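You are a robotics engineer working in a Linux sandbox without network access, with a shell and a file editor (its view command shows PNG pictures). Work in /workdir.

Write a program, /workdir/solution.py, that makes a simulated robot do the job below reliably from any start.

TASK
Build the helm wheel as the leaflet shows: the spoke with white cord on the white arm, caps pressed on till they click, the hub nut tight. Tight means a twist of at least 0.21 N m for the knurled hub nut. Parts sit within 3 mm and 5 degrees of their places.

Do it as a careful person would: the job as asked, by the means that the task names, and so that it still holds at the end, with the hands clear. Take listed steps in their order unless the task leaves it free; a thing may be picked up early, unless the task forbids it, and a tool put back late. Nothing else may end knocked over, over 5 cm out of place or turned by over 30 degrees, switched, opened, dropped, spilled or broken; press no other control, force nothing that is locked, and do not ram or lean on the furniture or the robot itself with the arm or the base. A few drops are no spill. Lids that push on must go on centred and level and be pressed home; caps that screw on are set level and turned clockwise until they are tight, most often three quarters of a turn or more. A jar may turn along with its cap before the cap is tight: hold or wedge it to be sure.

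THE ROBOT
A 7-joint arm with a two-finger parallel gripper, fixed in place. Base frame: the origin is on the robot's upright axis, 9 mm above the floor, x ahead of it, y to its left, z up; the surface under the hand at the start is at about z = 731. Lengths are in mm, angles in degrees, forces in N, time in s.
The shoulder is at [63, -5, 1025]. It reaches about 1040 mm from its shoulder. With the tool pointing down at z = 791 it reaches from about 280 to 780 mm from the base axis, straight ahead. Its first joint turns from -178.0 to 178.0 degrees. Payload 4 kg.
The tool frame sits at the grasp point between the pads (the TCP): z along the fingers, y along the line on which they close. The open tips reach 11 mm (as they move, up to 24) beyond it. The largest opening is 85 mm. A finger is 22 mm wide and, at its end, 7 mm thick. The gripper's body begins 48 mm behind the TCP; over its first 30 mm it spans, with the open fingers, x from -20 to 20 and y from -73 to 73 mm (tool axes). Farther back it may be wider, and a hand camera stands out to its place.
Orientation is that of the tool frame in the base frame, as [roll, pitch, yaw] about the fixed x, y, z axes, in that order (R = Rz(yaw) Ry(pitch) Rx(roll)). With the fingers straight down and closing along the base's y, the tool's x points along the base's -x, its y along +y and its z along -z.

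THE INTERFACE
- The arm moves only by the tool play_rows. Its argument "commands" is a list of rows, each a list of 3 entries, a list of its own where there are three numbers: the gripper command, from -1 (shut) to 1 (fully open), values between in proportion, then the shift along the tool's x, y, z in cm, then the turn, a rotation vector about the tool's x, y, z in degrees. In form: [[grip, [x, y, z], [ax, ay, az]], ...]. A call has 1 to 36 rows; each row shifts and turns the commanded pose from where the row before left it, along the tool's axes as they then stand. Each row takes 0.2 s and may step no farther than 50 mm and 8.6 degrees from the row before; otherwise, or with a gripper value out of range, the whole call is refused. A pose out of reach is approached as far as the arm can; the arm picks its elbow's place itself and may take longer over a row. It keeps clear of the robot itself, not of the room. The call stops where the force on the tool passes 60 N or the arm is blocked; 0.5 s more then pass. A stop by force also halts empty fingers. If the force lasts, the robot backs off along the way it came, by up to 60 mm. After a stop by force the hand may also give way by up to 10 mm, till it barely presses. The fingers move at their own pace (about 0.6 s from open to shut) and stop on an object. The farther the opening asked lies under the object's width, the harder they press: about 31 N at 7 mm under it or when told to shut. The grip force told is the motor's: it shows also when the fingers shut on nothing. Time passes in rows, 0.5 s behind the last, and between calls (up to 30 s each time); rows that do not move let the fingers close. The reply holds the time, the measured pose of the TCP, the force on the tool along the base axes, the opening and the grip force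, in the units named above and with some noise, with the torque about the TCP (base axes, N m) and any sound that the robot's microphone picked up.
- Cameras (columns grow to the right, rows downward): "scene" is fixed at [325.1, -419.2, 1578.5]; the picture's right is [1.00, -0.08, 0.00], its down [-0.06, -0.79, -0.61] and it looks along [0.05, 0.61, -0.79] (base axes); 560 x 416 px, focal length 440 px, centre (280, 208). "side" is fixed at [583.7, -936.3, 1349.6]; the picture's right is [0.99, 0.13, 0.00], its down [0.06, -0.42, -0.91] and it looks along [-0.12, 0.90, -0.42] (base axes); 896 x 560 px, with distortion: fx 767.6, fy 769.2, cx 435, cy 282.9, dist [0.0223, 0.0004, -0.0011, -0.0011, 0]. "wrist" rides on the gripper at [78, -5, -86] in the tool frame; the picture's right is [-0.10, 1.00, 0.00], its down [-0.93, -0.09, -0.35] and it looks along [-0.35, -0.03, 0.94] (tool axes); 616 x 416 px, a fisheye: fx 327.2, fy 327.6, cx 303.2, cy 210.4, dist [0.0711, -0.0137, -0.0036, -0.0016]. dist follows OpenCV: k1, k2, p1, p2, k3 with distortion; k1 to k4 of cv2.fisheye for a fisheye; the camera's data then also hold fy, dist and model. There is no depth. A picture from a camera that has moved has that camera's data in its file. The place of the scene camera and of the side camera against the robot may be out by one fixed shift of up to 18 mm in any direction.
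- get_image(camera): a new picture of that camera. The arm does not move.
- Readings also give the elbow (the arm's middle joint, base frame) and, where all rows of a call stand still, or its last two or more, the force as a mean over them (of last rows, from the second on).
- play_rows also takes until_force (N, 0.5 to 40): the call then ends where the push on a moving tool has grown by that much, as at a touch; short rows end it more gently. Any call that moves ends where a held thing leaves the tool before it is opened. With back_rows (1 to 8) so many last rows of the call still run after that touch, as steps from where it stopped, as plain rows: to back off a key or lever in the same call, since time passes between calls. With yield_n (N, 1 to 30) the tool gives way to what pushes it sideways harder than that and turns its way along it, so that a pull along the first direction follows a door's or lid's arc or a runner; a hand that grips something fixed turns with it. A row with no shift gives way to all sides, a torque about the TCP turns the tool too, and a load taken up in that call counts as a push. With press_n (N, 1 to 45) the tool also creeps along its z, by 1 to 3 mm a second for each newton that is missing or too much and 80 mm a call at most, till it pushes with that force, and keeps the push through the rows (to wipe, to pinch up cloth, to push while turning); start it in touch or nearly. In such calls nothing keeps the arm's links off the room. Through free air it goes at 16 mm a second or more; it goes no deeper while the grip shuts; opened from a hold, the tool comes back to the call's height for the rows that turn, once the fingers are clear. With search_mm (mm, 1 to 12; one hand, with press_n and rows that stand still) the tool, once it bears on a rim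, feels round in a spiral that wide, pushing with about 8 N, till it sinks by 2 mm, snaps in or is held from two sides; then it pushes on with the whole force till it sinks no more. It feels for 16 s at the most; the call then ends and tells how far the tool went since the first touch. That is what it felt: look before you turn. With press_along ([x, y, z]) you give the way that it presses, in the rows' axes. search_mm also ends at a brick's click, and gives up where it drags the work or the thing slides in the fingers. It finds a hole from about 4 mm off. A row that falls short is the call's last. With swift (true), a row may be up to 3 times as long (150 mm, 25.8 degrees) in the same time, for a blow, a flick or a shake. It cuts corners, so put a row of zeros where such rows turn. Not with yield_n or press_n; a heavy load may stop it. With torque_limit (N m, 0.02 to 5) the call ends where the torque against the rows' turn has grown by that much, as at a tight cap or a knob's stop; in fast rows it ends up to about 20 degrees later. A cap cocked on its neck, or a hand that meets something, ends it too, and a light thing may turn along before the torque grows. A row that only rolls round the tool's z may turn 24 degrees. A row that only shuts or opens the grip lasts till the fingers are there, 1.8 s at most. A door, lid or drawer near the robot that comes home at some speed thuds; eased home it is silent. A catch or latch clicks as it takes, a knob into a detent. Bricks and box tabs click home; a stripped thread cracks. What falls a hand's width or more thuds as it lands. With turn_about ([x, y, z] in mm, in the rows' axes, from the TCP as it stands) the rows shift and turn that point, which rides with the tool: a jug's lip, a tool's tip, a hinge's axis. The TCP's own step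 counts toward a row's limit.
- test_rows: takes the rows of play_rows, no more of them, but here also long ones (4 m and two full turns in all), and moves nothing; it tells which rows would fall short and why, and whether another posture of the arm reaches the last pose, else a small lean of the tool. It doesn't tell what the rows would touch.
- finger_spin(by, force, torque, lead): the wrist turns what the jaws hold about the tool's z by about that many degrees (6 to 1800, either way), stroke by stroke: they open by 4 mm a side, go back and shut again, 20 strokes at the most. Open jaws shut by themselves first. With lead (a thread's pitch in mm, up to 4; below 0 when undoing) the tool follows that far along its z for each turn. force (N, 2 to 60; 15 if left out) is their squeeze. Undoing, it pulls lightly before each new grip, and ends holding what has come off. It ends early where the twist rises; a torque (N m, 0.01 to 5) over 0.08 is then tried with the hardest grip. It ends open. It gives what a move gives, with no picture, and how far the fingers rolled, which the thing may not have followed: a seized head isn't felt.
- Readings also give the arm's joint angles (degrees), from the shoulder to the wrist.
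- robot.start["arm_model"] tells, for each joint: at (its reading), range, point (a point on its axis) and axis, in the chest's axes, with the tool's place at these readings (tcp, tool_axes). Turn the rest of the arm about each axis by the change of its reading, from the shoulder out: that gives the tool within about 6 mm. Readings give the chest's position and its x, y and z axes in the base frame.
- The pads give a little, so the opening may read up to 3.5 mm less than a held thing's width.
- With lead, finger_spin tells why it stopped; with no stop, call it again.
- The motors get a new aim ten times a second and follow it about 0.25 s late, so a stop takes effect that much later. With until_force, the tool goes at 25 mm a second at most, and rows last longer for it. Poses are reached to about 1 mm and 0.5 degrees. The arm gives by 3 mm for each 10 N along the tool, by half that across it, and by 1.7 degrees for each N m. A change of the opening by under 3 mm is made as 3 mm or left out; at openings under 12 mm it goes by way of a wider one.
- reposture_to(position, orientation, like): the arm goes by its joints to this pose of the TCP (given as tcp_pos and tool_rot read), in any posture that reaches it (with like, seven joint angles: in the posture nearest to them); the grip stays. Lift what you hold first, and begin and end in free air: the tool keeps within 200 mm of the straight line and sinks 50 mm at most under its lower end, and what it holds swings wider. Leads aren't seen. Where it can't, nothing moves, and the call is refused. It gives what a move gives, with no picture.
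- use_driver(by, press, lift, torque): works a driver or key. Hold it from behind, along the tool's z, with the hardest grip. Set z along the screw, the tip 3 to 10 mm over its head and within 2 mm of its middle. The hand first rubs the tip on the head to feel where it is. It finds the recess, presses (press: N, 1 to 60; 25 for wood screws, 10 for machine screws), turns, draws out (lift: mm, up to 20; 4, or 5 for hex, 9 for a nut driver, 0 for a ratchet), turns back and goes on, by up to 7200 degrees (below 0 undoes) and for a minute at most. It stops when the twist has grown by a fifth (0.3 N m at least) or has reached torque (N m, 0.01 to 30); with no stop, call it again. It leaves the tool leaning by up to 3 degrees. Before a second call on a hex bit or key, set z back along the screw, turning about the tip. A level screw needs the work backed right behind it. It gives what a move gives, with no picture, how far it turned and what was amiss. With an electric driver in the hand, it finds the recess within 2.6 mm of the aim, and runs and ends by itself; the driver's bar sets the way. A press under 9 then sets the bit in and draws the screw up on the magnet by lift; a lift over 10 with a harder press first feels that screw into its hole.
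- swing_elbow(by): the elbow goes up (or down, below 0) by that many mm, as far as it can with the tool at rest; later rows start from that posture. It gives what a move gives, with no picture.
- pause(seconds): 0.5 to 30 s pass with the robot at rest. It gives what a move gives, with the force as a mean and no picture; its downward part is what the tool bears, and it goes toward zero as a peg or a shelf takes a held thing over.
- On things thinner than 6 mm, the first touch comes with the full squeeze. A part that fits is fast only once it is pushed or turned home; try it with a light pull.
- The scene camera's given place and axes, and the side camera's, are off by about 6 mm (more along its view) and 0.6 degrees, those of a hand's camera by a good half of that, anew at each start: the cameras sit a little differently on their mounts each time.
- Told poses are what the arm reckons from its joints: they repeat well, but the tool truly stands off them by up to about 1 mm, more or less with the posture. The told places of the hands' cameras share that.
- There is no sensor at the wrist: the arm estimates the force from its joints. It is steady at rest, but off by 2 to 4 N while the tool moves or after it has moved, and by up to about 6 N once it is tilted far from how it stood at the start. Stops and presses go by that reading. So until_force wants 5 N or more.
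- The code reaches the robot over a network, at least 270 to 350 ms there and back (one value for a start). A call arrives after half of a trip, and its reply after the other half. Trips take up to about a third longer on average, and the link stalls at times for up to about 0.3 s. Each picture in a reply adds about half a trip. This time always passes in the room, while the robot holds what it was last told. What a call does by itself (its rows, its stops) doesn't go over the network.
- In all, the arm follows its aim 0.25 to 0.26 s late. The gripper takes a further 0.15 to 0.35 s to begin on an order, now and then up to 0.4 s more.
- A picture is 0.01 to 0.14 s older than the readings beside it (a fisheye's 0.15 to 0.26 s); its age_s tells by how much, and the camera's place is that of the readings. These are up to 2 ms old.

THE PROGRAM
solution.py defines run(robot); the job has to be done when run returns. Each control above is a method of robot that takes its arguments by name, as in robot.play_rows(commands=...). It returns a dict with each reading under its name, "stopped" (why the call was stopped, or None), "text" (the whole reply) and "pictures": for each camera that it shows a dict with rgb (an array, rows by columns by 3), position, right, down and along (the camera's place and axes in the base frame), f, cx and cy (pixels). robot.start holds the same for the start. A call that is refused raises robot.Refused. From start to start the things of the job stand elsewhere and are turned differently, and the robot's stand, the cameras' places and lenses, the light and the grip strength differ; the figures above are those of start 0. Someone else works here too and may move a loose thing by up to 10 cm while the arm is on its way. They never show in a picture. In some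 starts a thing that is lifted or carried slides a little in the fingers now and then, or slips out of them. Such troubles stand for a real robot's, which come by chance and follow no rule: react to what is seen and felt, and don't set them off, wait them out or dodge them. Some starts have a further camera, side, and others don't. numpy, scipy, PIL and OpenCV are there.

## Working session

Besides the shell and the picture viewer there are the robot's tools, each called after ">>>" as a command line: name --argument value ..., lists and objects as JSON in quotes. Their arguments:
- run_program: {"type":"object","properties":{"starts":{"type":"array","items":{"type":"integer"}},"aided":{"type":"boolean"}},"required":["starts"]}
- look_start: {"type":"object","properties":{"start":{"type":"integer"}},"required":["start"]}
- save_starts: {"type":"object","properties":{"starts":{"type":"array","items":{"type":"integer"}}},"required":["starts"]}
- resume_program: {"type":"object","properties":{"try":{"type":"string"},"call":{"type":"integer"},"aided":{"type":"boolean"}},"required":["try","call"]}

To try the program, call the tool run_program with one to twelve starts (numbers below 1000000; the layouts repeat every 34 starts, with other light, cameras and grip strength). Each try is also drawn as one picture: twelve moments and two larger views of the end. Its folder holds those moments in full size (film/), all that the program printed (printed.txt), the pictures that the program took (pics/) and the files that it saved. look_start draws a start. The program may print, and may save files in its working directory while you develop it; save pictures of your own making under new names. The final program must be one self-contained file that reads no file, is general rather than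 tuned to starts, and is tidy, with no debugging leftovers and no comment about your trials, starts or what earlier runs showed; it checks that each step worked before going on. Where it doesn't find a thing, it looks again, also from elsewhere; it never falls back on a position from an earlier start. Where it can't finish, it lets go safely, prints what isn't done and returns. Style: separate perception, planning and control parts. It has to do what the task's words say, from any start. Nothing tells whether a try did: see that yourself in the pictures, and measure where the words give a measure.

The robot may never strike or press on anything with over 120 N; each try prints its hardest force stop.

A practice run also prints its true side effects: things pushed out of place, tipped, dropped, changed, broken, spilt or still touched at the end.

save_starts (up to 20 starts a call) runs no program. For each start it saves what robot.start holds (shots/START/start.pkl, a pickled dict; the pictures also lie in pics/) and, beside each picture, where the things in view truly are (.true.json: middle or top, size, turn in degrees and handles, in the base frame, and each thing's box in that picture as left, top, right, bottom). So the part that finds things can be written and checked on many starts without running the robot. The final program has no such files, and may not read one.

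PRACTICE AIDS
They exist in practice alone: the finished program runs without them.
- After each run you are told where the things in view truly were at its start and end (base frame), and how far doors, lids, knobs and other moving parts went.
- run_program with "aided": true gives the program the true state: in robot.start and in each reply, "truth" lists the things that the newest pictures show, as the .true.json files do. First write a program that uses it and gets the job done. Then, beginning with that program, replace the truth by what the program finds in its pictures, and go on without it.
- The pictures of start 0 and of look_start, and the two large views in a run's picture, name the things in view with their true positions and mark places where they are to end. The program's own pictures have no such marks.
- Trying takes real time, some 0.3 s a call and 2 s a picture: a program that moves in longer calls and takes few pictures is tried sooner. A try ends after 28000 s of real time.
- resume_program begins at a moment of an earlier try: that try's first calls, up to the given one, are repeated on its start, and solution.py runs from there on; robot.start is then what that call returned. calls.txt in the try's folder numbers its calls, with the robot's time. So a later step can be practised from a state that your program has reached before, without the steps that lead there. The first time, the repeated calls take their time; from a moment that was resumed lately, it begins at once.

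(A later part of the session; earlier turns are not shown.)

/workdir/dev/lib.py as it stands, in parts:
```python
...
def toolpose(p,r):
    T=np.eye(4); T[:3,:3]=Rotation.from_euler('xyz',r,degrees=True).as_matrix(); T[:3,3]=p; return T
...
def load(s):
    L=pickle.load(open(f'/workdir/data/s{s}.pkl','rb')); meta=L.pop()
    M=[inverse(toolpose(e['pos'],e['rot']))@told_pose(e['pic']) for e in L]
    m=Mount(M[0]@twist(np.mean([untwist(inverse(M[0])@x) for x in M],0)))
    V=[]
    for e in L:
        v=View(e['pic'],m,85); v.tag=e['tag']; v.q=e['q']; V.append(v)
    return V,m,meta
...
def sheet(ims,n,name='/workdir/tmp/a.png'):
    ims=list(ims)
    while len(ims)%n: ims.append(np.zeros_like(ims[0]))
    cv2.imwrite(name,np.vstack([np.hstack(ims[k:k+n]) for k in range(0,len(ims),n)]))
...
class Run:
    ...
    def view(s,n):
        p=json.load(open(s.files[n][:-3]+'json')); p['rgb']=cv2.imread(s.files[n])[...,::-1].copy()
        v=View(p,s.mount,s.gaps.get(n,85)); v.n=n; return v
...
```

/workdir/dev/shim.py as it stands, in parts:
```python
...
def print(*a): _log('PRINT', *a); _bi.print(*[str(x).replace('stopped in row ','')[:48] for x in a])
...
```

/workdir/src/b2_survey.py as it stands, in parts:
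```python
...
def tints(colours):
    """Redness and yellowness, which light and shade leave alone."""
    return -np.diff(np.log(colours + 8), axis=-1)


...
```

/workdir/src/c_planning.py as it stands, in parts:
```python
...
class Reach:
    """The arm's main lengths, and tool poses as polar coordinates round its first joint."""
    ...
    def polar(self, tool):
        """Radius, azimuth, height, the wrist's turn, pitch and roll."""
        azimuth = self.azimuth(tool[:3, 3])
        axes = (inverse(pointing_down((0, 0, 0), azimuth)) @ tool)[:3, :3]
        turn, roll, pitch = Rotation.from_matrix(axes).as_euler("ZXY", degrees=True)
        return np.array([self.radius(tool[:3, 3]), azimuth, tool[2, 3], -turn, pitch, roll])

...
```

```bash
cd /workdir; ls dev runs data shots | head -150; cat dev/lib.py dev/t_held.py dev/t_plan.py dev/sub.py; cat dev/lg.sh dev/ctx.sh dev/stat.py dev/show.py
```

```text
data:
cal.pkl
parts.pkl
s0.pkl
s1.pkl
s12.pkl
s13.pkl
s14.pkl
s16.pkl
s18.pkl
s21.pkl
s22.pkl
s27.pkl
s3.pkl
s31.pkl
s32.pkl
s4.pkl
s8.pkl
s9.pkl

dev:
base.py
ctx.sh
e1.py
e2.py
e3.py
lg.sh
lib.py
log_e1.pkl
shim.py
show.py
stat.py
sub.py
t_box.py
t_cal.py
t_dim.py
t_held.py
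t_map.py
t_model.py
t_parts.py
t_parts2.py
t_pin.py
t_plan.py
t_res.py
t_rim.py
t_rim2.py
t_start.py
t_survey.py
x1.py
x2.py
x3.py
xarm.py

runs:
004_start0
005_start0
005_start1
005_start12
005_start13
005_start21
005_start22
005_start3
005_start8
006_start14
006_start16
006_start18
006_start27
006_start31
006_start32
006_start4
006_start9
007_start0
007_start22
007_start9
008_start9
009_start0
009_start1
009_start22
009_start3
009_start4
009_start9
010_start0
010_start1
010_start14
010_start21
010_start22
010_start3
010_start4
010_start9
011_start21
012_start14

shots:
0
1
10
11
12
13
14
15
16
17
18
19
2
20
21
22
23
24
25
26
27
28
29
3
30
31
32
33
4
5
6
7
8
9
import glob,pickle,time,sys
for _f in sorted(glob.glob('/workdir/src/*.py')): exec(compile(open(_f).read(),_f,'exec'))
np.set_printoptions(precision=2,suppress=True,linewidth=170)
STARTS=[0,1,3,4,8,9,12,13,14,16,18,21,22,27,31,32]
def toolpose(p,r):
    T=np.eye(4); T[:3,:3]=Rotation.from_euler('xyz',r,degrees=True).as_matrix(); T[:3,3]=p; return T
KIND={'wheel frame':'frame','king spoke':'spoke','spoke':'spoke','rim piece':'rim','hub plate':'plate','pin cap':'cap','hub nut':'nut'}
def tpose(t):
    k=KIND[t['name']]; T=pose(*t['centre'][:2],t['foot_top_z'][0],t['yaw'])
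    return k,T@pose(*{'spoke':(9,0),'rim':(0,4.7)}.get(k,(0,0)))
def load(s):
    L=pickle.load(open(f'/workdir/data/s{s}.pkl','rb')); meta=L.pop()
    M=[inverse(toolpose(e['pos'],e['rot']))@told_pose(e['pic']) for e in L]
    m=Mount(M[0]@twist(np.mean([untwist(inverse(M[0])@x) for x in M],0)))
    V=[]
    for e in L:
        v=View(e['pic'],m,85); v.tag=e['tag']; v.q=e['q']; V.append(v)
    return V,m,meta
def draw(view,items,zoom=2,crop=None,screens=()):
    im=cv2.resize(view.rgb[...,::-1],None,fx=zoom,fy=zoom,interpolation=cv2.INTER_CUBIC); allp=[]
    for shape,place,*col in items:
        p,_=outline(shape,place,view,screens)
        if not len(p): continue
        px=(view.project(apply(place,p))+.5)*zoom-.5; allp.append(px)
        for x,y in px: cv2.circle(im,(int(round(x)),int(round(y))),1 if zoom>2.5 else 0,col[0] if col else (0,255,0),-1)
    if crop:
        c=(np.concatenate(allp).min(0)+np.concatenate(allp).max(0))/2 if allp else np.array(im.shape[1::-1])/2
        im=cv2.getRectSubPix(im,crop,(float(int(c[0]))+.5,float(int(c[1]))+.5))
    return im
def sheet(ims,n,name='/workdir/tmp/a.png'):
    ims=list(ims)
    while len(ims)%n: ims.append(np.zeros_like(ims[0]))
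    cv2.imwrite(name,np.vstack([np.hstack(ims[k:k+n]) for k in range(0,len(ims),n)]))
import json
class Run:
    def __init__(s,name):
        s.dir=sorted(glob.glob(f'/workdir/runs/*{name}'))[-1]; s.rec=pickle.load(open(s.dir+'/rec.pkl','rb'))
        s.files=[None]+sorted((f for f in glob.glob(s.dir+'/pics/*.png') if '/000_' not in f[-16:]),key=lambda f:int(f.split('/')[-1].split('_')[0]))
        s.fits=[r for r in s.rec if r['tag']=='fit']; s.benches=[r for r in s.rec if r['tag']=='bench']
        s.mount=Mount(s.fits[-1]['told']); s.mount.true=s.fits[-1]['true']
        s.gaps={n:g for r in s.fits for n,g in zip(r['pics'],r['gaps'])}
        s.gaps.update({r['pic']:r['gap'] for r in s.rec if r['tag']=='view'})
        s.truth={r['pic']:r['truth'] for r in s.rec if r['tag']=='truth'}
    def view(s,n):
        p=json.load(open(s.files[n][:-3]+'json')); p['rgb']=cv2.imread(s.files[n])[...,::-1].copy()
        v=View(p,s.mount,s.gaps.get(n,85)); v.n=n; return v
    def shape(s,name,filled):
        if name!='wheel': return SHAPES[name]
        sh=SHAPES['frame']
        for sl,f in zip(leaflet_slots(),filled):
            if f: sh=sh.joined(SHAPES[sl.kind],sl.seat)
        return sh
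    def show(s,n,zoom=1.5,fits=True):
        v=s.view(n); im=cv2.resize(v.rgb[...,::-1],None,fx=zoom,fy=zoom,interpolation=cv2.INTER_CUBIC)
        last={}
        for r in s.fits:
            if n in r['pics'] and fits: last[r['shape']]=r
        for k,r in last.items():
            p,_=outline(s.shape(k,r['filled']),r['place'],v,[(s.shape(a,r['filled']),b) for a,b in r['screens']])
            for x,y in (v.project(apply(r['place'],p))+.5)*zoom-.5: cv2.circle(im,(int(round(x)),int(round(y))),1 if zoom>1.9 or k not in("frame","wheel") else 0,(0,255,0) if k in('frame','wheel') else (255,255,0),-1)
        cv2.putText(im,'%d '%n+' '.join('%s %.2f'%(k,r['q']) for k,r in last.items()),(5,18),0,.6,(0,0,255),2); return im
exec(open('/workdir/dev/lib.py').read())
import re
slots={s.name:s for s in leaflet_slots()}
def fit_held2(kind,guess,view):
    wooden=kind in WOODEN
    slide=np.array([1,0,0,0,0,-np.degrees(1/PIN_CIRCLE)*(kind=='rim')])
    fits=[fit_shape(SHAPES[kind],guess@twist(s*slide),[view],(2,.5,.2,0,.2,.8*wooden),(2,0,0,0,0,0)) for s in(0,-4,4,-8,8)]
    kept=max(fits,key=lambda f:f.quality)
    fits=[fit_shape(SHAPES[kind],guess@twist(s*slide)@twist([0,0,0,0,p,0]),[view],(2,.5,3,0,4,.8*wooden),(2,0,4,0,3,0)) for s in(0,-4,4,-8,8) for p in(0,-6,6)]
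    return kept,max(fits,key=lambda f:f.quality)
kind=sys.argv[2]; A=[]
for d in sorted(glob.glob(f'/workdir/runs/{sys.argv[1]}*')):
    R=Run(d.split('/')[-1]); ctx=None
    for l in open(d+'/out.txt'):
        m=re.match(r'== seat (.*) \(',l)
        if m: name=m[1]; n=0
        m=re.match(r'#\d+ PIC (\d+)',l)
        if m: pic=int(m[1])
        m=re.match(r'#\d+ play_rows (until_force|press_n).*\| t[\d.]+ \[([^]]*)\] \[([^]]*)\]',l)
        if m: T=toolpose(*[[float(x) for x in m[k].split()] for k in (2,3)]); how=m[1][0]
        if 'DBG height' in l and kind in name:
            n+=1; a,b,w=[r for r in R.fits if r['pics']==[pic]][-3:]; v=R.view(pic)
            k,s=fit_held2(kind,a['guess'],v); h=s if s.quality>k.quality+.06 else k
            W=fit_shape(R.shape('wheel',w['filled']),w['guess'],[v],(1.5,1.5,.3,.05,.05,.7),w['search'],[(SHAPES[kind],h.place)])
            E=untwist(inverse(W.place@slots[name].seat)@T@inverse(v.tool)@h.place); c=np.sign(h.place[:3,0]@v.tool[:3,0])
            D=lambda f:(untwist(inverse(a['guess'])@f.place)[[0,2,4]]*[c,1,c]).round(1)
            print(d[-7:].strip('_start'),name[-1],n,how,'pic',pic,'MISS' if E[2]>4 else 'ok  ',(E[[0,1,5]]*[c,1,1]).round(1),'kept %.2f'%k.quality,D(k)[0],'slid %.2f'%s.quality,D(s),'W %.2f'%W.quality)
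exec(open('/workdir/dev/lib.py').read())
import os
cal=pickle.load(open('data/cal.pkl','rb')); PP=pickle.load(open('data/parts.pkl','rb')); ims=[]
for s in [int(a) for a in sys.argv[1:]] or [0,1,3,4,8,9,12,13,14,21,22,31]:
    V,m,meta=load(s); m.true,T=cal[s]; V=V[:11]
    F,sc,tt=spot_frame(V,T[:3,3],160,T[2,3]); L,parts=PP[s]
    chart=TableMap(V,T[:3,3],780,T[2,3]+11,L)
    b=Bench(Reach(pickle.load(open(f'shots/{s}/start.pkl','rb')))); b.frame=T; b.leaflet=L; b.tint=tt; b.top=TableTop(chart,tt)
    b.loose=[Part(k,p,.8) for k,p in parts if b.top.inset(p[:3,3])>0]; [p for p in b.loose if p.kind=='spoke'][s%6].king=True
    im=np.dstack([(b.top.depth>0)*200+55]*3).astype(np.uint8)
    for p in b.loose+b.wheel()+[Part('leaflet',L)]: im[chart.under([p],4)]=(90,90,90)
    now=pointing_down(T[:3,3]+[0,0,300],b.reach.azimuth(T[:3,3])); out=[]; t0=time.time(); tmax=0
    def go(goal,gap,load):
        global now
        r=b.route(now,goal,gap,load)
        if r is None: out.append('NOROUTE')
        elif load:
            c=np.array([chart.cell(t[:3,3])[::-1] for t in [now]+r]).astype(np.int32); cv2.polylines(im,[c],False,{'spoke':(0,0,255),'rim':(255,0,0)}.get(load.kind,(0,160,0)),2)
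            h=max(t[2,3] for t in r)-max(now[2,3],goal[2,3])
            if h>1: out.append('+%d'%h)
        now=goal
    for _,step in groupby(b.slots,key=lambda x:(x.kind,x.king)):
        step=list(step)
        for it in range(20):
            empty=[x for x in step if not x.filled]
            if not empty: break
            t1=time.time(); sh=b.frame_shift()
            if sh is not None and not b.swept_by(sh): b.frame=pose(*sh)@b.frame; out.append('SHIFT%d'%np.linalg.norm(sh)); continue
            g=b.next_grasp(empty) if sh is None else b.easiest_of(b.swept_by(sh))
            if g is None: out.append('NOGRASP '+empty[0].name); break
            go(g.tool@pose(z=-45),g.opening,None); now=raised(g.tool,30); b.loose.remove(g.part); ld=replace(g.part,place=g.held)
            pl=b.reach.polar(g.tool); out.append('%s%d'%(g.part.kind[0],g.cost)+('(p%d r%d)'%(pl[4],pl[5]) if abs(pl[4:]).max()>1 else ''))
            if g.slot:
                go(raised(b.frame@b.seating(g.slot,g.held)[1]@inverse(g.held),g.slot.entry-g.slot.seat[2,3]+10),g.width,ld); g.slot.filled=True
            else:
                t=b.resting_pose(ld,now,g.width,empty)
                if t is None: out.append('NOROOM'); break
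                out.append('DOWN'); go(raised(t,30),g.width,ld); b.loose.append(replace(ld,place=t@ld.place))
            now=raised(now,10); tmax=max(tmax,time.time()-t1)
    print(s,'%.0fs max %.0f'%(time.time()-t0,tmax),' '.join(out),flush=True)
    im=cv2.resize(im[60:-60,60:-60],None,fx=.6,fy=.6,interpolation=cv2.INTER_AREA); cv2.putText(im,str(s),(5,18),0,.6,(0,0,255),2); ims.append(im)
sheet(ims,4)
def sub(f,a,b):
    f='/workdir/src/'+f if '/' not in f else f
    s=open(f).read(); assert s.count(a)==1,(f,a,s.count(a)); open(f,'w').write(s.replace(a,b,1))
#!/bin/bash
# lg.sh RUN 'from-regex' nlines [width]
sed -n "/$2/,\$p" $(ls -d /workdir/runs/*$1 | tail -1)/out.txt | grep -v -e ' pause ' -e swing_elbow | sed -E 's/ q\[[^]]*\]//; s/mean force: \[[^]]*\] //; s/play_rows/pr/; s/\| STOP.*/STOP/; s/; the commanded pose is now the measured one//; s/the force on the tool changed by as much as/force/' | head -$3 | cut -c1-${4:-260}
#!/bin/bash
# ctx.sh RUN regex before after [width] [max matches]
grep -v -e ' pause ' -e swing_elbow $(ls -d /workdir/runs/*$1 | tail -1)/out.txt | grep -m${6:-1} -B$3 -A$4 -E "$2" | sed -E 's/ q\[[^]]*\]//; s/mean force: \[[^]]*\] //; s/ M\[[^]]*\]//; s/play_rows/pr/; s/until_force/uf/; s/\| STOP.*/STOP/; s/; the commanded pose.*//' | cut -c1-${5:-190}
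import re,glob,sys,numpy as np
np.set_printoptions(precision=2,suppress=True,linewidth=170)
H={};S={};snap={};W=[];K={}
for f in sorted(glob.glob(f'/workdir/runs/{sys.argv[1]}*/out.txt')):
    ctx=None;kind=None;n=0;fits=[]
    for l in open(f):
        m=re.match(r'== (\w+) ?(.*)',l)
        if m:
            ctx=m[1]
            if ctx=='seat': kind=[k for k in('spoke','rim','cap','plate','nut') if k in m[2]][0]; name=m[2]; n=0
        m=re.match(r'   fit (\w+) pic (\d+) q ([\d.]+) n (\d+) \[(.*)\]',l)
        if m:
            v=[float(m[3]),int(m[4])]+[float(x) for x in m[5].split()]; fits.append((int(m[2]),v))
            if ctx=='sits_on': S.setdefault(m[1],[]).append(v)
            if ctx=='seat' and m[1] in('wheel','frame'): W.append(v); K.setdefault(kind,[]).append(fits[-3][1]+[fits[-2][1][0]-fits[-3][1][0]])
        if 'DBG height' in l:
            v=[float(x) for x in l.split('[')[1].split(']')[0].split()]; n+=1; H.setdefault(kind,[]).append(v)
            if n>1 or v[2]>{'cap':3.5,'nut':12.8}.get(kind,2): print('MISS',f[14:-8],name,n,v,'pic',fits[-1][0])
        if 'heard' in l: k=(ctx,re.search(r'heard: (\w+)',l)[1]); snap[k]=snap.get(k,0)+1
        if '-> False' in l: print('NOT SEEN',f[14:-8],name,fits[-1])
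P=lambda a:' | '.join('%.2f %.2f %.2f'%tuple(np.percentile(c,[0,50,100])) for c in np.array(a).T if abs(c).max()>0.05)
for k in H: print('height',k,len(H[k]),P(H[k]))
for k in S: print('sits',k,P(S[k]))
for k in K: print('held',k,P(K[k]))
print('wheel',P(W)); print(snap)
exec(open('/workdir/dev/lib.py').read())
# show.py RUN zoom cols pic...   (negative pic = no overlay)
R=Run(sys.argv[1]); sheet([R.show(abs(int(n)),float(sys.argv[2]),int(n)>0) for n in sys.argv[4:]],int(sys.argv[3]))
```

View /workdir/start0/pics/000_side.png

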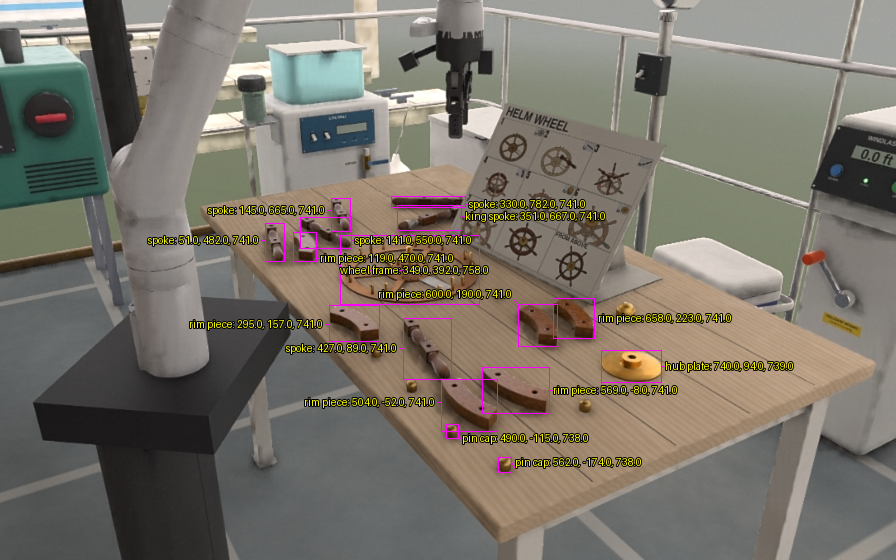

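```bash
cd /workdir && ls runs/010_start1 && for s in 0 1 3 4 9 14 21 22; do echo "--- $s: $(tail -1 runs/010_start$s/out.txt)"; grep -E '^PRINT' runs/010_start$s/out.txt | cut -c1-110; done; python3 - <<'E'
import pickle
s=pickle.load(open('/workdir/shots/0/start.pkl','rb'))
print(s['arm_model']); print([k for k in s])
E
```

```text
calls.txt
film
film.png
out.txt
pics
printed.txt
rec.pkl
solution.py
--- 0: END 2553s {'call': 770, 'pic': 125}
PRINT spoke: the fingers missed the spoke
PRINT spoke: stopped in row 11: the held thing left the tool; the commanded pose is now the measured one
PRINT rim: stopped in row 2: the held thing left the tool; the commanded pose is now the measured one
--- 1: END 2066s {'call': 952, 'pic': 158}
PRINT spoke: stopped in row 4: the held thing left the tool; the commanded pose is now the measured one
PRINT spoke: stopped in row 11: the held thing left the tool; the commanded pose is now the measured one
PRINT rim: stopped in row 15: the held thing left the tool; the commanded pose is now the measured one
PRINT cap: stopped in row 23: the held thing left the tool; the commanded pose is now the measured one
PRINT cap: the arm fell short
PRINT cap: stopped in row 5: the held thing left the tool; the commanded pose is now the measured one
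PRINT cap: stopped in row 1: the held thing left the tool; the commanded pose is now the measured one
PRINT cap: the arm fell short
--- 3: END 1666s {'call': 754, 'pic': 133}
PRINT rim: the fingers missed the rim
PRINT rim: the arm fell short
PRINT rim: the wheel has moved
PRINT cap: the arm fell short
PRINT cap: the arm fell short
PRINT cap: the arm fell short
PRINT cap: the arm fell short
--- 4: END 2756s {'call': 715, 'pic': 108}
--- 9: END 2310s {'call': 656, 'pic': 106}
--- 14: END 2358s {'call': 687, 'pic': 101}
--- 21: END 2377s {'call': 714, 'pic': 109}
PRINT spoke: the spoke is no longer there
--- 22: END 2539s {'call': 786, 'pic': 126}
PRINT cap: the cap 4 cannot be reached with this grip
PRINT cap: the cap 3 cannot be reached with this grip
PRINT cap: the cap 3 cannot be reached with this grip
{'at': [32.0, 26.48, -9.5, 73.19, 4.29, 80.7, 138.74], 'range': [[-175.0, 175.0], [-126.0, 126.0], [-175.0, 175.0], [2.0, 145.0], [-175.0, 175.0], [-117.0, 117.0], [-175.0, 175.0]], 'point': [[60.0, 0.0, -128.4], [62.8, -4.6, 0.0], [145.8, 39.7, 188.3], [221.2, 94.3, 377.1], [371.8, 234.6, 343.8], [450.3, 303.6, 326.6], [450.2, 303.6, 159.2]], 'axis': [[0.0, 0.0, 1.0], [-0.5299, 0.8481, 0.0], [-0.3781, -0.2362, -0.8951], [-0.6479, 0.7582, 0.0736], [-0.7424, -0.6501, 0.162], [-0.6588, 0.7523, -0.0002], [0.0002, 0.0004, 1.0]], 'slides': [False, False, False, False, False, False, False], 'tcp': [450.1, 303.6, 17.1], 'tool_axes': [[-1.0, 0.001, 0.0002], [0.001, 1.0, -0.0004], [-0.0002, -0.0004, -1.0]]}
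['stopped', 'text', 'time_s', 'tcp_pos', 'tool_rot', 'ft_force', 'moment', 'finger_gap', 'grasp_force', 'joint angles', 'elbow', 'chest position', 'chest axes', 'pictures', 'arm_model']
```

```bash
cd /workdir && grep -h finger_spin runs/010_start21/out.txt runs/012_start14/out.txt runs/011_start21/out.txt| cut -c1-520 | head -14; cat dev/x3.py | head -40
```

```text
#684 finger_spin by=1800 force=15 torque=0.3 lead=1.75 | t1389.5 [364.3 443.8 821.4] [179.1 -0.4 -142.5] F[2.1 -0.7 1.7] mean force: [2.17 -0.61 1.71] M[0.08 0.41 0.21] gap47.1 gf0.1 q[76.7 48.5 39.1 85.5 -34.8 58.6 -171.0] fingers rolled: 910.0 strokes: 6 
#688 finger_spin by=1800 force=15 torque=0.3 lead=1.75 | t1452.6 [364.4 443.8 817.8] [179.7 0.4 -143.2] F[0.7 -1.1 -0.1] mean force: [0.69 -1.17 -0.12] M[0.2 0.1 0.05] gap47.1 gf0.1 q[77.2 48.6 38.9 86.4 -34.5 56.9 -172.0] fingers rolled: 720.0 strokes: 5 
#692 finger_spin by=1800 force=15 torque=0.3 lead=1.75 | t1510.7 [364.0 443.5 816.3] [-179.7 0.5 -84.6] F[1.4 -0.7 1.5] mean force: [1.13 -0.58 1.24] M[0.07 0.21 0.11] gap47.1 gf0.0 q[69.5 45.6 24.3 86.3 -22.0 52.3 -122.8] fingers rolled: 502.0 strokes: 5 stopped: the twist at the wrist rose to the torque asked for | STOP the twist at the wrist rose to the torque asked for
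#83 finger_spin by=1800 force=15 torque=0.45 lead=1.75 | t1595.3 [326.9 512.3 803.2] [179.8 1.1 5.0] F[0.0 0.0 0.5] mean force: [0.05 0.06 0.32] M[0.08 -0.08 0.04] gap48.4 gf0.1 q[62.6 50.3 1.3 74.7 -2.1 55.8 -55.6] fingers rolled: 11.0 strokes: 2 stopped: the twist at the wrist rose to the torque asked for | STOP the twist at the wrist rose to the torque asked for
#87 finger_spin by=1800 force=15 torque=0.6 lead=1.75 | t1659.5 [327.5 512.5 802.9] [179.7 -0.7 -140.2] F[1.5 0.7 1.0] mean force: [0.93 0.25 1.06] M[0.1 0.12 -0.11] gap46.8 gf0.1 q[83.5 56.0 43.4 75.9 -39.8 64.2 -175.4] fingers rolled: 550.0 strokes: 7 
#91 finger_spin by=1800 force=15 torque=0.9 lead=1.75 | t1737.4 [326.2 512.6 802.8] [179.8 0.8 -9.2] F[0.5 -1.2 0.1] mean force: [0.6 -1.16 0.56] M[0.29 0.05 -0.03] gap47.2 gf0.1 q[66.1 50.2 7.7 75.2 -8.0 55.5 -65.8] fingers rolled: 407.0 strokes: 7 

def run(robot):
    arm=Arm(robot); arm.look(); arm.grip(0); arm.rest()
    for k in range(30):
        arm.play([arm.aim@pose(yaw=0.3 if k<15 else 1.0)]); arm.rest()
        print_debug('roll',k,'lag %.1f'%untwist(inverse(arm.tool)@arm.aim)[5],'Mz',arm.reading['moment'][2],arm.reading['grasp_force'],arm.reading['tool_rot'][2])
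        if k in(0,14,29): arm.look()
    arm.grip(47); arm.take_stock(); arm.look()
    for k in range(4):
        arm.play([arm.aim@pose(yaw=1.0)]); arm.rest()
        print_debug('free',k,'lag %.1f'%untwist(inverse(arm.tool)@arm.aim)[5],'Mz',arm.reading['moment'][2])
    for t in (.45,.6,.9):
        arm.spin(t); arm.look()
```

```bash
cd /workdir && grep -h finger_spin runs/010_start*/out.txt | sed -E 's/F\[.*M\[/M[/; s/ q\[[^]]*\]//; s/\| STOP.*//' | cut -c1-230; grep -h 'DBG roll' runs/012_start14/out.txt | awk 'NR%3==1' | cut -c1-100; cat runs/010_start3/printed.txt | tail -12 | cut -c1-300;  grep -B3 -A3 -m1 'fell short' runs/010_start3/out.txt | cut -c1-330
```

```text
#741 finger_spin by=1800 force=15 torque=0.3 lead=1.75 | t1538.6 [338.9 383.7 804.7] [-179.5 0.2 -150.9] M[-0.22 -0.02 0.12] gap47.5 gf0.1 fingers rolled: 920.0 strokes: 6 
#745 finger_spin by=1800 force=15 torque=0.3 lead=1.75 | t1601.6 [339.9 383.6 802.3] [-179.5 -0.2 -151.1] M[-0.19 0.07 0.05] gap47.5 gf0.1 fingers rolled: 720.0 strokes: 5 
#749 finger_spin by=1800 force=15 torque=0.3 lead=1.75 | t1659.4 [339.2 383.4 801.6] [179.6 -0.5 -84.9] M[-0.17 -0.07 -0.06] gap47.5 gf0.0 fingers rolled: 501.0 strokes: 5 stopped: the twist at the wrist rose to the torque asked f
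#658 finger_spin by=1800 force=15 torque=0.3 lead=1.75 | t1354.1 [327.7 512.1 808.9] [179.7 -0.5 -128.2] M[0.12 -0.13 0.01] gap47.2 gf0.1 fingers rolled: 900.0 strokes: 6 
#662 finger_spin by=1800 force=15 torque=0.3 lead=1.75 | t1417.9 [327.6 512.3 805.5] [179.7 0.2 -128.6] M[0.09 -0.05 0.02] gap47.2 gf0.1 fingers rolled: 720.0 strokes: 5 
#666 finger_spin by=1800 force=15 torque=0.3 lead=1.75 | t1485.4 [327.6 512.3 803.6] [-179.9 0.9 39.8] M[0.05 -0.24 -0.04] gap47.2 gf0.0 fingers rolled: 540.0 strokes: 6 stopped: the twist at the wrist rose to the torque asked for
#684 finger_spin by=1800 force=15 torque=0.3 lead=1.75 | t1389.5 [364.3 443.8 821.4] [179.1 -0.4 -142.5] M[0.08 0.41 0.21] gap47.1 gf0.1 fingers rolled: 910.0 strokes: 6 
#688 finger_spin by=1800 force=15 torque=0.3 lead=1.75 | t1452.6 [364.4 443.8 817.8] [179.7 0.4 -143.2] M[0.2 0.1 0.05] gap47.1 gf0.1 fingers rolled: 720.0 strokes: 5 
#692 finger_spin by=1800 force=15 torque=0.3 lead=1.75 | t1510.7 [364.0 443.5 816.3] [-179.7 0.5 -84.6] M[0.07 0.21 0.11] gap47.1 gf0.0 fingers rolled: 502.0 strokes: 5 stopped: the twist at the wrist rose to the torque asked for 
#757 finger_spin by=1800 force=15 torque=0.3 lead=1.75 | t1528.0 [523.2 67.2 817.0] [-177.6 -2.9 161.7] M[0.04 -0.36 0.24] gap48.2 gf0.1 fingers rolled: 940.0 strokes: 6 
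#761 finger_spin by=1800 force=15 torque=0.3 lead=1.75 | t1592.5 [523.3 66.6 815.9] [-178.7 -2.9 162.2] M[0.01 -0.09 0.06] gap47.2 gf0.1 fingers rolled: 720.0 strokes: 5 
#765 finger_spin by=1800 force=15 torque=0.3 lead=1.75 | t1650.5 [523.0 66.6 815.0] [177.3 -1.0 -95.0] M[0.03 0.19 0.18] gap47.2 gf0.0 fingers rolled: 475.0 strokes: 5 stopped: the twist at the wrist rose to the torque asked for 
#682 finger_spin by=1800 force=15 torque=0.3 lead=1.75 | t1418.9 [387.1 463.7 821.3] [180.0 0.5 -136.6] M[0.14 -0.03 0.03] gap48.4 gf0.0 fingers rolled: 920.0 strokes: 6 
#686 finger_spin by=1800 force=15 torque=0.3 lead=1.75 | t1483.5 [387.0 464.0 817.9] [-179.9 0.5 -136.5] M[0.09 -0.14 0.05] gap48.0 gf0.0 fingers rolled: 720.0 strokes: 5 
#690 finger_spin by=1800 force=15 torque=0.3 lead=1.75 | t1557.0 [387.0 464.1 816.4] [-180.0 0.4 -138.5] M[-0.13 0.04 0.13] gap47.7 gf0.1 fingers rolled: 613.0 strokes: 7 
#694 finger_spin by=1800 force=15 torque=0.3 lead=1.75 | t1615.0 [386.9 463.8 816.5] [179.9 -0.2 39.8] M[0.31 -0.11 0.04] gap47.7 gf0.1 fingers rolled: 360.0 strokes: 5 stopped: the twist at the wrist rose to the torque asked for 
#627 finger_spin by=1800 force=15 torque=0.3 lead=1.75 | t1365.9 [415.9 77.8 806.8] [-177.1 -2.6 154.8] M[0.26 -0.07 0.12] gap47.7 gf0.0 fingers rolled: 950.0 strokes: 6 
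#631 finger_spin by=1800 force=15 torque=0.3 lead=1.75 | t1429.3 [415.5 77.6 805.9] [-178.0 -2.5 154.7] M[0.02 0.15 0.08] gap47.7 gf0.2 fingers rolled: 720.0 strokes: 5 
#635 finger_spin by=1800 force=15 torque=0.3 lead=1.75 | t1486.7 [415.9 77.9 805.4] [177.2 -1.7 -107.1] M[0.13 0.1 -0.02] gap47.7 gf0.1 fingers rolled: 501.0 strokes: 5 stopped: the twist at the wrist rose to the torque asked for 
   DBG roll 0 lag 0.3 Mz -0.03 41.7 39.8
   DBG roll 3 lag 0.5 Mz -0.08 41.2 39.1
   DBG roll 6 lag 0.6 Mz 0.06 42.2 38.3
   DBG roll 9 lag 0.5 Mz 0.03 41.6 37.3
   DBG roll 12 lag 0.7 Mz 0.21 42.1 36.6
   DBG roll 15 lag 0.9 Mz 0.54 41.5 35.2
   DBG roll 18 lag 1.0 Mz 0.16 41.7 32.3
   DBG roll 21 lag 0.6 Mz 0.26 42.1 28.9
   DBG roll 24 lag 0.7 Mz 0.13 42.0 26.0
   DBG roll 27 lag 0.4 Mz -0.07 42.4 22.7
    try: r = g(s, *a, **k)
             ~^^^^^^^^^^^^
  File "solution.py", line 1531, in set_down
    self.travel(raised(tool, 30))
    ~~~~~~~~~~~^^^^^^^^^^^^^^^^^^
  File "solution.py", line 1362, in travel
    self.arm.follow(tools)
    ~~~~~~~~~~~~~~~^^^^^^^
  File "solution.py", line 1282, in follow
    raise Setback(stopped or "the arm fell short")
<run_path>.Setback: the arm fell short

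== pick grasp(rim@577,154/-60 s0.75 -> rim piece 3 cost=16 open=44 polar=[539.  17. 761. -77.   0.  -0.]) (968s)
#388 play_rows n=17 g=44 d=[237.6 3.5 19.5] | t799.2 [577.3 160.2 800.0] [179.6 0.3 -59.4] F[-0.7 -2.1 -2.0] M[-0.04 -0.02 -0.04] gap43.6 gf0.0 q[29.4 47.6 21.8 84.8 -20.6 52.1 -60.6] 
#389 pause  | t800.6 [577.1 160.5 800.3] [179.7 0.3 -59.3] F[-0.9 -2.2 -2.1] mean force: [-0.78 -2.14 -1.98] M[-0.03 -0.04 -0.04] gap43.6 gf0.1 q[29.4 47.5 21.8 84.8 -20.5 52.0 -60.6] 
== SETBACK in pick the arm fell short
== SETBACK in advance the arm fell short
PRINT rim: the arm fell short
== recover list (971s)
```

```bash
cd /workdir && python3 - <<'E'
import re,glob,numpy as np
# check predicted wrist bend against logged joint angles
exec(open('/workdir/dev/lib.py').read())
R=Reach(pickle.load(open('shots/0/start.pkl','rb'))); print(R.shoulder,R.upper,R.fore,R.hand)
for s in (1,3):
    prev=None;n=0
    for l in open(f'runs/010_start{s}/out.txt'):
        m=re.match(r'#(\d+) (\w+).*\| t[\d.]+ \[([^]]*)\] \[([^]]*)\].* q\[([^]]*)\]',l)
        if l.startswith('=='): ctx=l[:130].strip()
        if not m or m[2]=='pause': continue
        T=toolpose(*[[float(x) for x in m[k].split()] for k in (3,4)]); q=np.array([float(x) for x in m[5].split()])
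        if (q[5]<18 or abs(q[4])>70) and n<9: n+=1; print(s,m[1],m[2],R.polar(T).round(),q.round(),ctx)
E
```

```text
[  59.9    -0.02 1024.9 ] 420.8042128822894 314.3939652838903 309.500064620359
1 275 play_rows [399.  45. 863.   0.  19.   0.] [ 30.  20. -19. 130.  30.  13. -30.] == look_around [370.56 216.59 738.4 ] (631s)
1 278 play_rows [399.  25. 863.  -0.  20.  -0.] [ 12.  19. -15. 130.  26.  13. -26.] == look_around [370.56 216.59 738.4 ] (631s)
1 746 play_rows [601.  40. 793. -23.  30.   0.] [ 53.  44.  10. 103.  48.  10. -76.] == set_down list (1713s)
1 747 play_rows [598.  37. 791. 102.  56.   0.] [  21.   81.   19.   34.  118. -106.  -47.] == set_down list (1713s)
1 748 play_rows [598.  37. 761. 102.  56.   0.] [  21.   84.   19.   33.  118. -105.  -46.] == set_down list (1713s)
1 749 play_rows [598.  37. 761. 103.  56.   0.] [  21.   84.   19.   33.  118. -105.  -46.] == let_go (1739s)
1 750 play_rows [598.  37. 761. 103.  56.   0.] [  21.   84.   19.   33.  118. -105.  -46.] == let_go (1739s)
1 751 play_rows [601.  36. 768. 104.  56.   0.] [  19.   85.   19.   29.  118. -107.  -48.] == let_go (1739s)
1 752 play_rows [603.  35. 798. 104.  56.   0.] [  19.   83.   19.   28.  118. -109.  -50.] == let_go (1739s)
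3 95 play_rows [361.  13. 859.   0.  14.  -0.] [  6.  17.  -8. 132.   9.  18.  -8.] == look_around [372.24 137.78 734.27] (233s)
3 106 play_rows [421.  41. 860.   0.  20.   0.] [ 31.  22. -12. 127.  21.  12. -20.] == look_around [401.13 407.21 734.27] (270s)
3 109 play_rows [421.  60. 860.   0.  20.   0.] [ 48.  22. -14. 127.  24.  13. -23.] == look_around [401.13 407.21 734.27] (270s)
3 265 play_rows [468.  -8. 859.   0.  20.   0.] [  4.  26.  16. 120. -27.  17.  27.] == look_around [639.    4.7 761.1] (639s)
3 268 play_rows [468.   9. 858.  -0.  20.   0.] [ 20.  26.  15. 120. -25.  17.  24.] == look_around [639.    4.7 761.1] (639s)
3 394 play_rows [431.   8. 860.  -0.  20.  -0.] [  8.  22.   0. 126.   0.  12.  -0.] == look_around [577.1 160.5 800.3] (974s)
3 397 play_rows [431.  27. 860.  -0.  20.   0.] [ 25.  22.  -2. 126.   4.  12.  -3.] == look_around [577.1 160.5 800.3] (974s)
3 595 play_rows [395. -10. 857.  -0.  19.   0.] [ -32.   22.  -27.  131. -137.  -14.  138.] == look_around [565.74  -1.78 740.73] (1403s)
3 598 play_rows [395.  10. 858.  -0.  20.   0.] [ -14.   22.  -30.  131. -131.  -15.  132.] == look_around [565.74  -1.78 740.73] (1403s)
```

```bash
cd /workdir && grep -h -B1 'until_force=40' runs/010_start4/out.txt runs/010_start22/out.txt | grep -v '^--' | sed -E 's/mean force: \[[^]]*\] //; s/ M\[[^]]*\]//; s/ q\[[^]]*\]//; s/\| STOP.*//; s/the force on the tool changed by as much as.*heard/heard/; s/the force on the tool changed.*//; s/play_rows until_force=40//' | cut -c1-190; grep -h 'heard' runs/010_start*/out.txt | sed -E 's/.*(heard[^|]*).*/\1/' | cut -c1-60 | sed -E 's/[0-9.]+/N/g' | sort | uniq -c; grep -h -m2 'held thing' runs/010_start1/out.txt | cut -c1-420
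```

```text
#454 pause  | t915.8 [334.2 354.8 817.9] [-179.9 0.2 52.5] F[-1.0 -0.5 0.1] gap0.0 gf17.5 
#455  n=21 g=0 d=[0.1 1.7 31.0] | t920.6 [334.6 355.3 810.6] [-179.9 -0.1 52.5] F[-0.8 0.3 1.3] gap0.0 gf12.7 heard: snap stopped in row 19: 
#488 pause  | t975.4 [266.8 455.4 816.8] [179.7 -0.2 65.8] F[-0.8 1.0 -0.3] gap0.0 gf17.7 
#489  n=21 g=0 d=[-1.1 -0.4 31.0] | t980.3 [266.6 455.6 810.7] [179.7 -0.4 65.8] F[-1.6 -0.8 3.8] gap0.0 gf12.9 heard: snap stopped in row 20: 
#526 pause  | t1046.9 [454.8 363.1 816.7] [-179.9 0.0 42.5] F[-1.4 1.5 -0.4] gap0.0 gf18.0 
#527  n=21 g=0 d=[-1.0 0.6 31.0] | t1051.8 [454.0 362.0 810.7] [-179.8 -0.2 42.6] F[-3.3 -1.5 4.9] gap0.0 gf12.2 heard: snap stopped in row 21: 
#561 play_rows n=1 g=0 d=[-0.4 -0.1 0.0] | t1114.5 [507.7 470.6 816.2] [179.5 -0.1 46.5] F[-1.8 1.1 1.2] gap0.0 gf17.3 
#562  n=21 g=0 d=[1.2 0.3 31.0] | t1119.8 [509.0 472.2 812.0] [179.9 -0.2 46.4] F[-3.1 0.1 3.8] gap0.0 gf11.9 stopped in row 21: 
#600 play_rows n=1 g=0 d=[0.2 0.6 0.0] | t1197.2 [319.9 563.9 816.8] [-180.0 0.1 64.9] F[-1.1 -1.6 -1.1] gap0.0 gf18.1 
#601  n=21 g=0 d=[-0.8 -0.4 31.0] | t1202.3 [320.2 563.7 810.7] [179.8 -0.3 64.8] F[-5.7 -13.7 35.8] gap0.0 gf12.0 heard: snap 
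#635 play_rows n=1 g=0 d=[0.2 0.4 0.0] | t1266.1 [441.0 572.7 816.3] [-179.9 0.2 56.0] F[-2.2 -0.3 0.3] gap0.0 gf18.1 
#636  n=21 g=0 d=[-1.0 -0.4 31.0] | t1271.1 [440.8 571.8 810.5] [-179.9 -0.2 56.1] F[-8.2 -11.8 32.0] gap0.0 gf12.2 heard: snap 
#426 pause  | t838.3 [409.6 20.2 812.1] [179.8 0.1 3.1] F[-1.4 0.1 3.3] gap0.0 gf30.9 
#427  n=21 g=0 d=[0.0 0.0 31.0] | t842.6 [409.8 20.4 805.0] [179.8 0.0 3.1] F[-1.3 -0.4 3.6] gap0.0 gf33.0 heard: snap stopped in row 18: 
#458 play_rows n=1 g=0 d=[-0.5 0.3 0.0] | t896.9 [504.9 -53.8 812.0] [-180.0 0.2 -6.7] F[-1.4 -0.6 1.7] gap0.0 gf34.6 
#459  n=21 g=0 d=[-0.3 0.3 31.0] | t901.5 [505.4 -53.6 805.3] [-180.0 0.2 -6.6] F[-1.4 0.0 4.5] gap0.0 gf32.5 heard: snap stopped in row 19: 
#496 play_rows n=1 g=0 d=[0.0 0.5 0.0] | t961.7 [426.3 138.7 812.3] [-179.9 -0.1 20.8] F[-2.5 0.0 3.1] gap0.0 gf34.6 
#497  n=21 g=0 d=[-0.6 -0.7 31.0] | t966.1 [426.2 139.7 805.1] [-179.9 -0.1 20.9] F[-2.2 -0.7 6.1] gap0.0 gf33.1 heard: snap stopped in row 18: 
#530 play_rows n=1 g=0 d=[-0.3 -0.8 0.0] | t1022.4 [618.3 -7.3 811.5] [179.8 0.2 -0.6] F[0.0 -0.2 1.7] gap0.0 gf31.0 
#531  n=21 g=0 d=[-0.3 -0.4 31.0] | t1027.4 [616.9 -7.2 805.0] [179.8 0.3 -0.6] F[-2.9 -0.8 5.1] gap0.0 gf32.5 heard: snap stopped in row 21: 
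#603 play_rows n=1 g=0 d=[0.1 0.4 0.0] | t1162.7 [538.4 185.8 812.0] [179.9 -0.1 21.1] F[-0.2 0.0 2.6] gap0.0 gf34.5 
#604  n=21 g=0 d=[-0.4 -1.2 31.0] | t1167.7 [538.1 186.3 805.0] [179.9 0.1 21.1] F[-2.1 -1.9 7.2] gap0.0 gf33.4 heard: snap stopped in row 21: 
#718 play_rows n=1 g=0 d=[0.3 0.8 0.0] | t1381.4 [634.4 112.7 811.8] [179.9 0.2 11.0] F[-0.4 -1.1 2.7] gap0.0 gf34.5 
#719  n=21 g=0 d=[0.1 0.0 31.0] | t1386.8 [634.2 112.7 805.1] [179.7 -0.1 11.0] F[-2.8 -0.5 5.4] gap0.0 gf33.0 heard: snap stopped in row 21: 
      8 heard: snap 
     34 heard: snap stopped in row N: the force on the tool changed
#174 play_rows n=36 g=0 d=[-46.8 -1.2 -6.8] | t395.7 [684.2 303.9 797.4] [180.0 0.0 -24.9] F[-0.1 1.2 0.8] M[-0.13 0.21 0.13] gap0.0 gf23.8 q[34.7 69.2 33.3 37.4 -31.5 78.8 -39.7] stopped in row 4: the held thing left the tool; the commanded pose is now the measured one | STOP stopped in row 4: the held thing left the tool; the commanded pose is now the measured one
== SETBACK in seat stopped in row 4: the held thing left the tool; the commanded pose is now the measured one
```

```bash
cd /workdir && python3 dev/show.py 010_start1 1.0 2 -115 -116 -117 -118
```

```text
(no output)
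```

View /workdir/tmp/a.png

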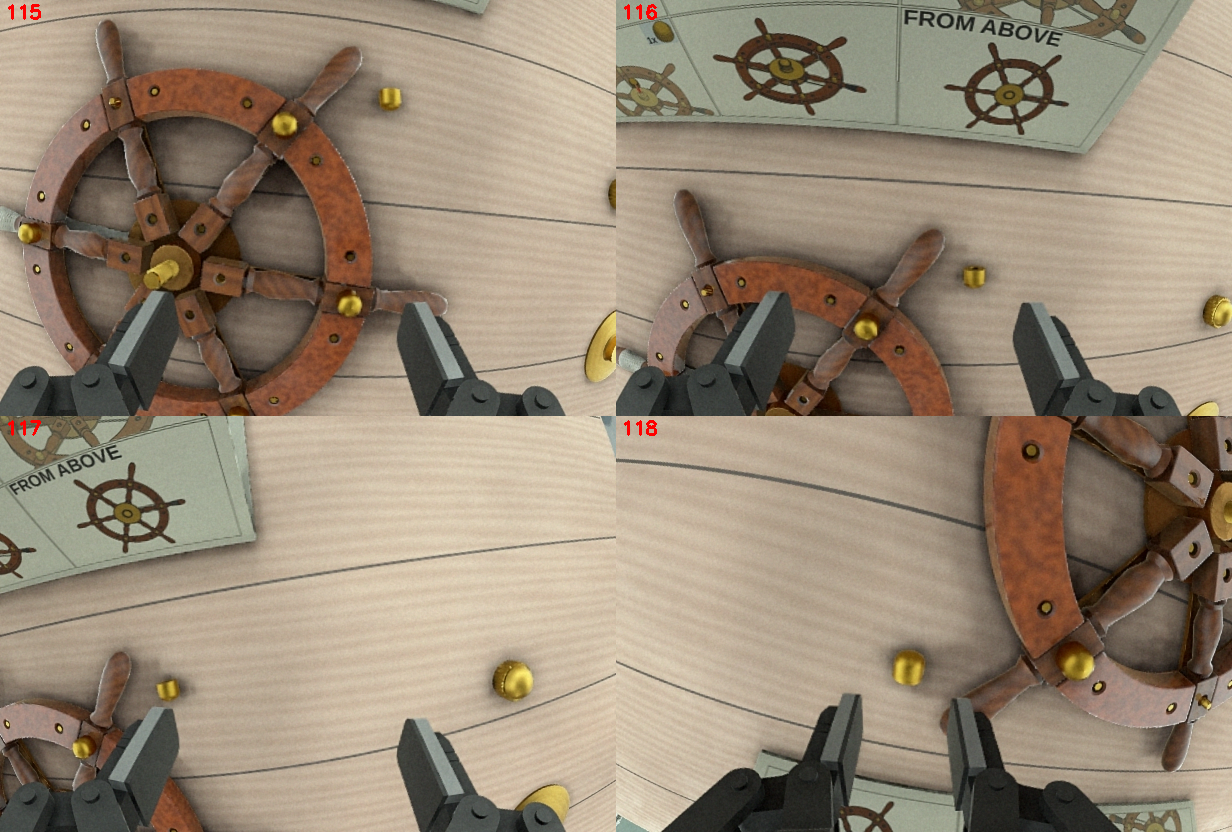

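```bash
cd /workdir && cp -r src old/src_v2 && cat > tmp/t.py <<'E'
exec(open('/workdir/dev/lib.py').read())
ims=[]
for run,pics in (('010_start1',(115,44)),('010_start0',(50,)),('010_start3',(75,)),('010_start22',(95,)),('010_start4',(106,))):
    R=Run(run); b=R.benches[-1]
    for n in pics:
        v=R.view(n); red,yellow=np.moveaxis(tints(cv2.GaussianBlur(v.rgb.astype(np.float32),None,1))-b['tint'],-1,0)
        wood=np.clip((red-0.04-0.3*np.maximum(yellow-red,0))/0.14,0,1); brass=np.clip((yellow-1.0*np.maximum(red,0)-0.05)/0.14,0,1)
        im=np.dstack([0*wood,brass,wood])*255
        ims+= [cv2.resize(x.astype(np.uint8),None,fx=.6,fy=.6,interpolation=cv2.INTER_AREA) for x in (v.rgb[...,::-1],im)]
sheet(ims,4)
E
python3 tmp/t.py
```

```text
(no output)
```

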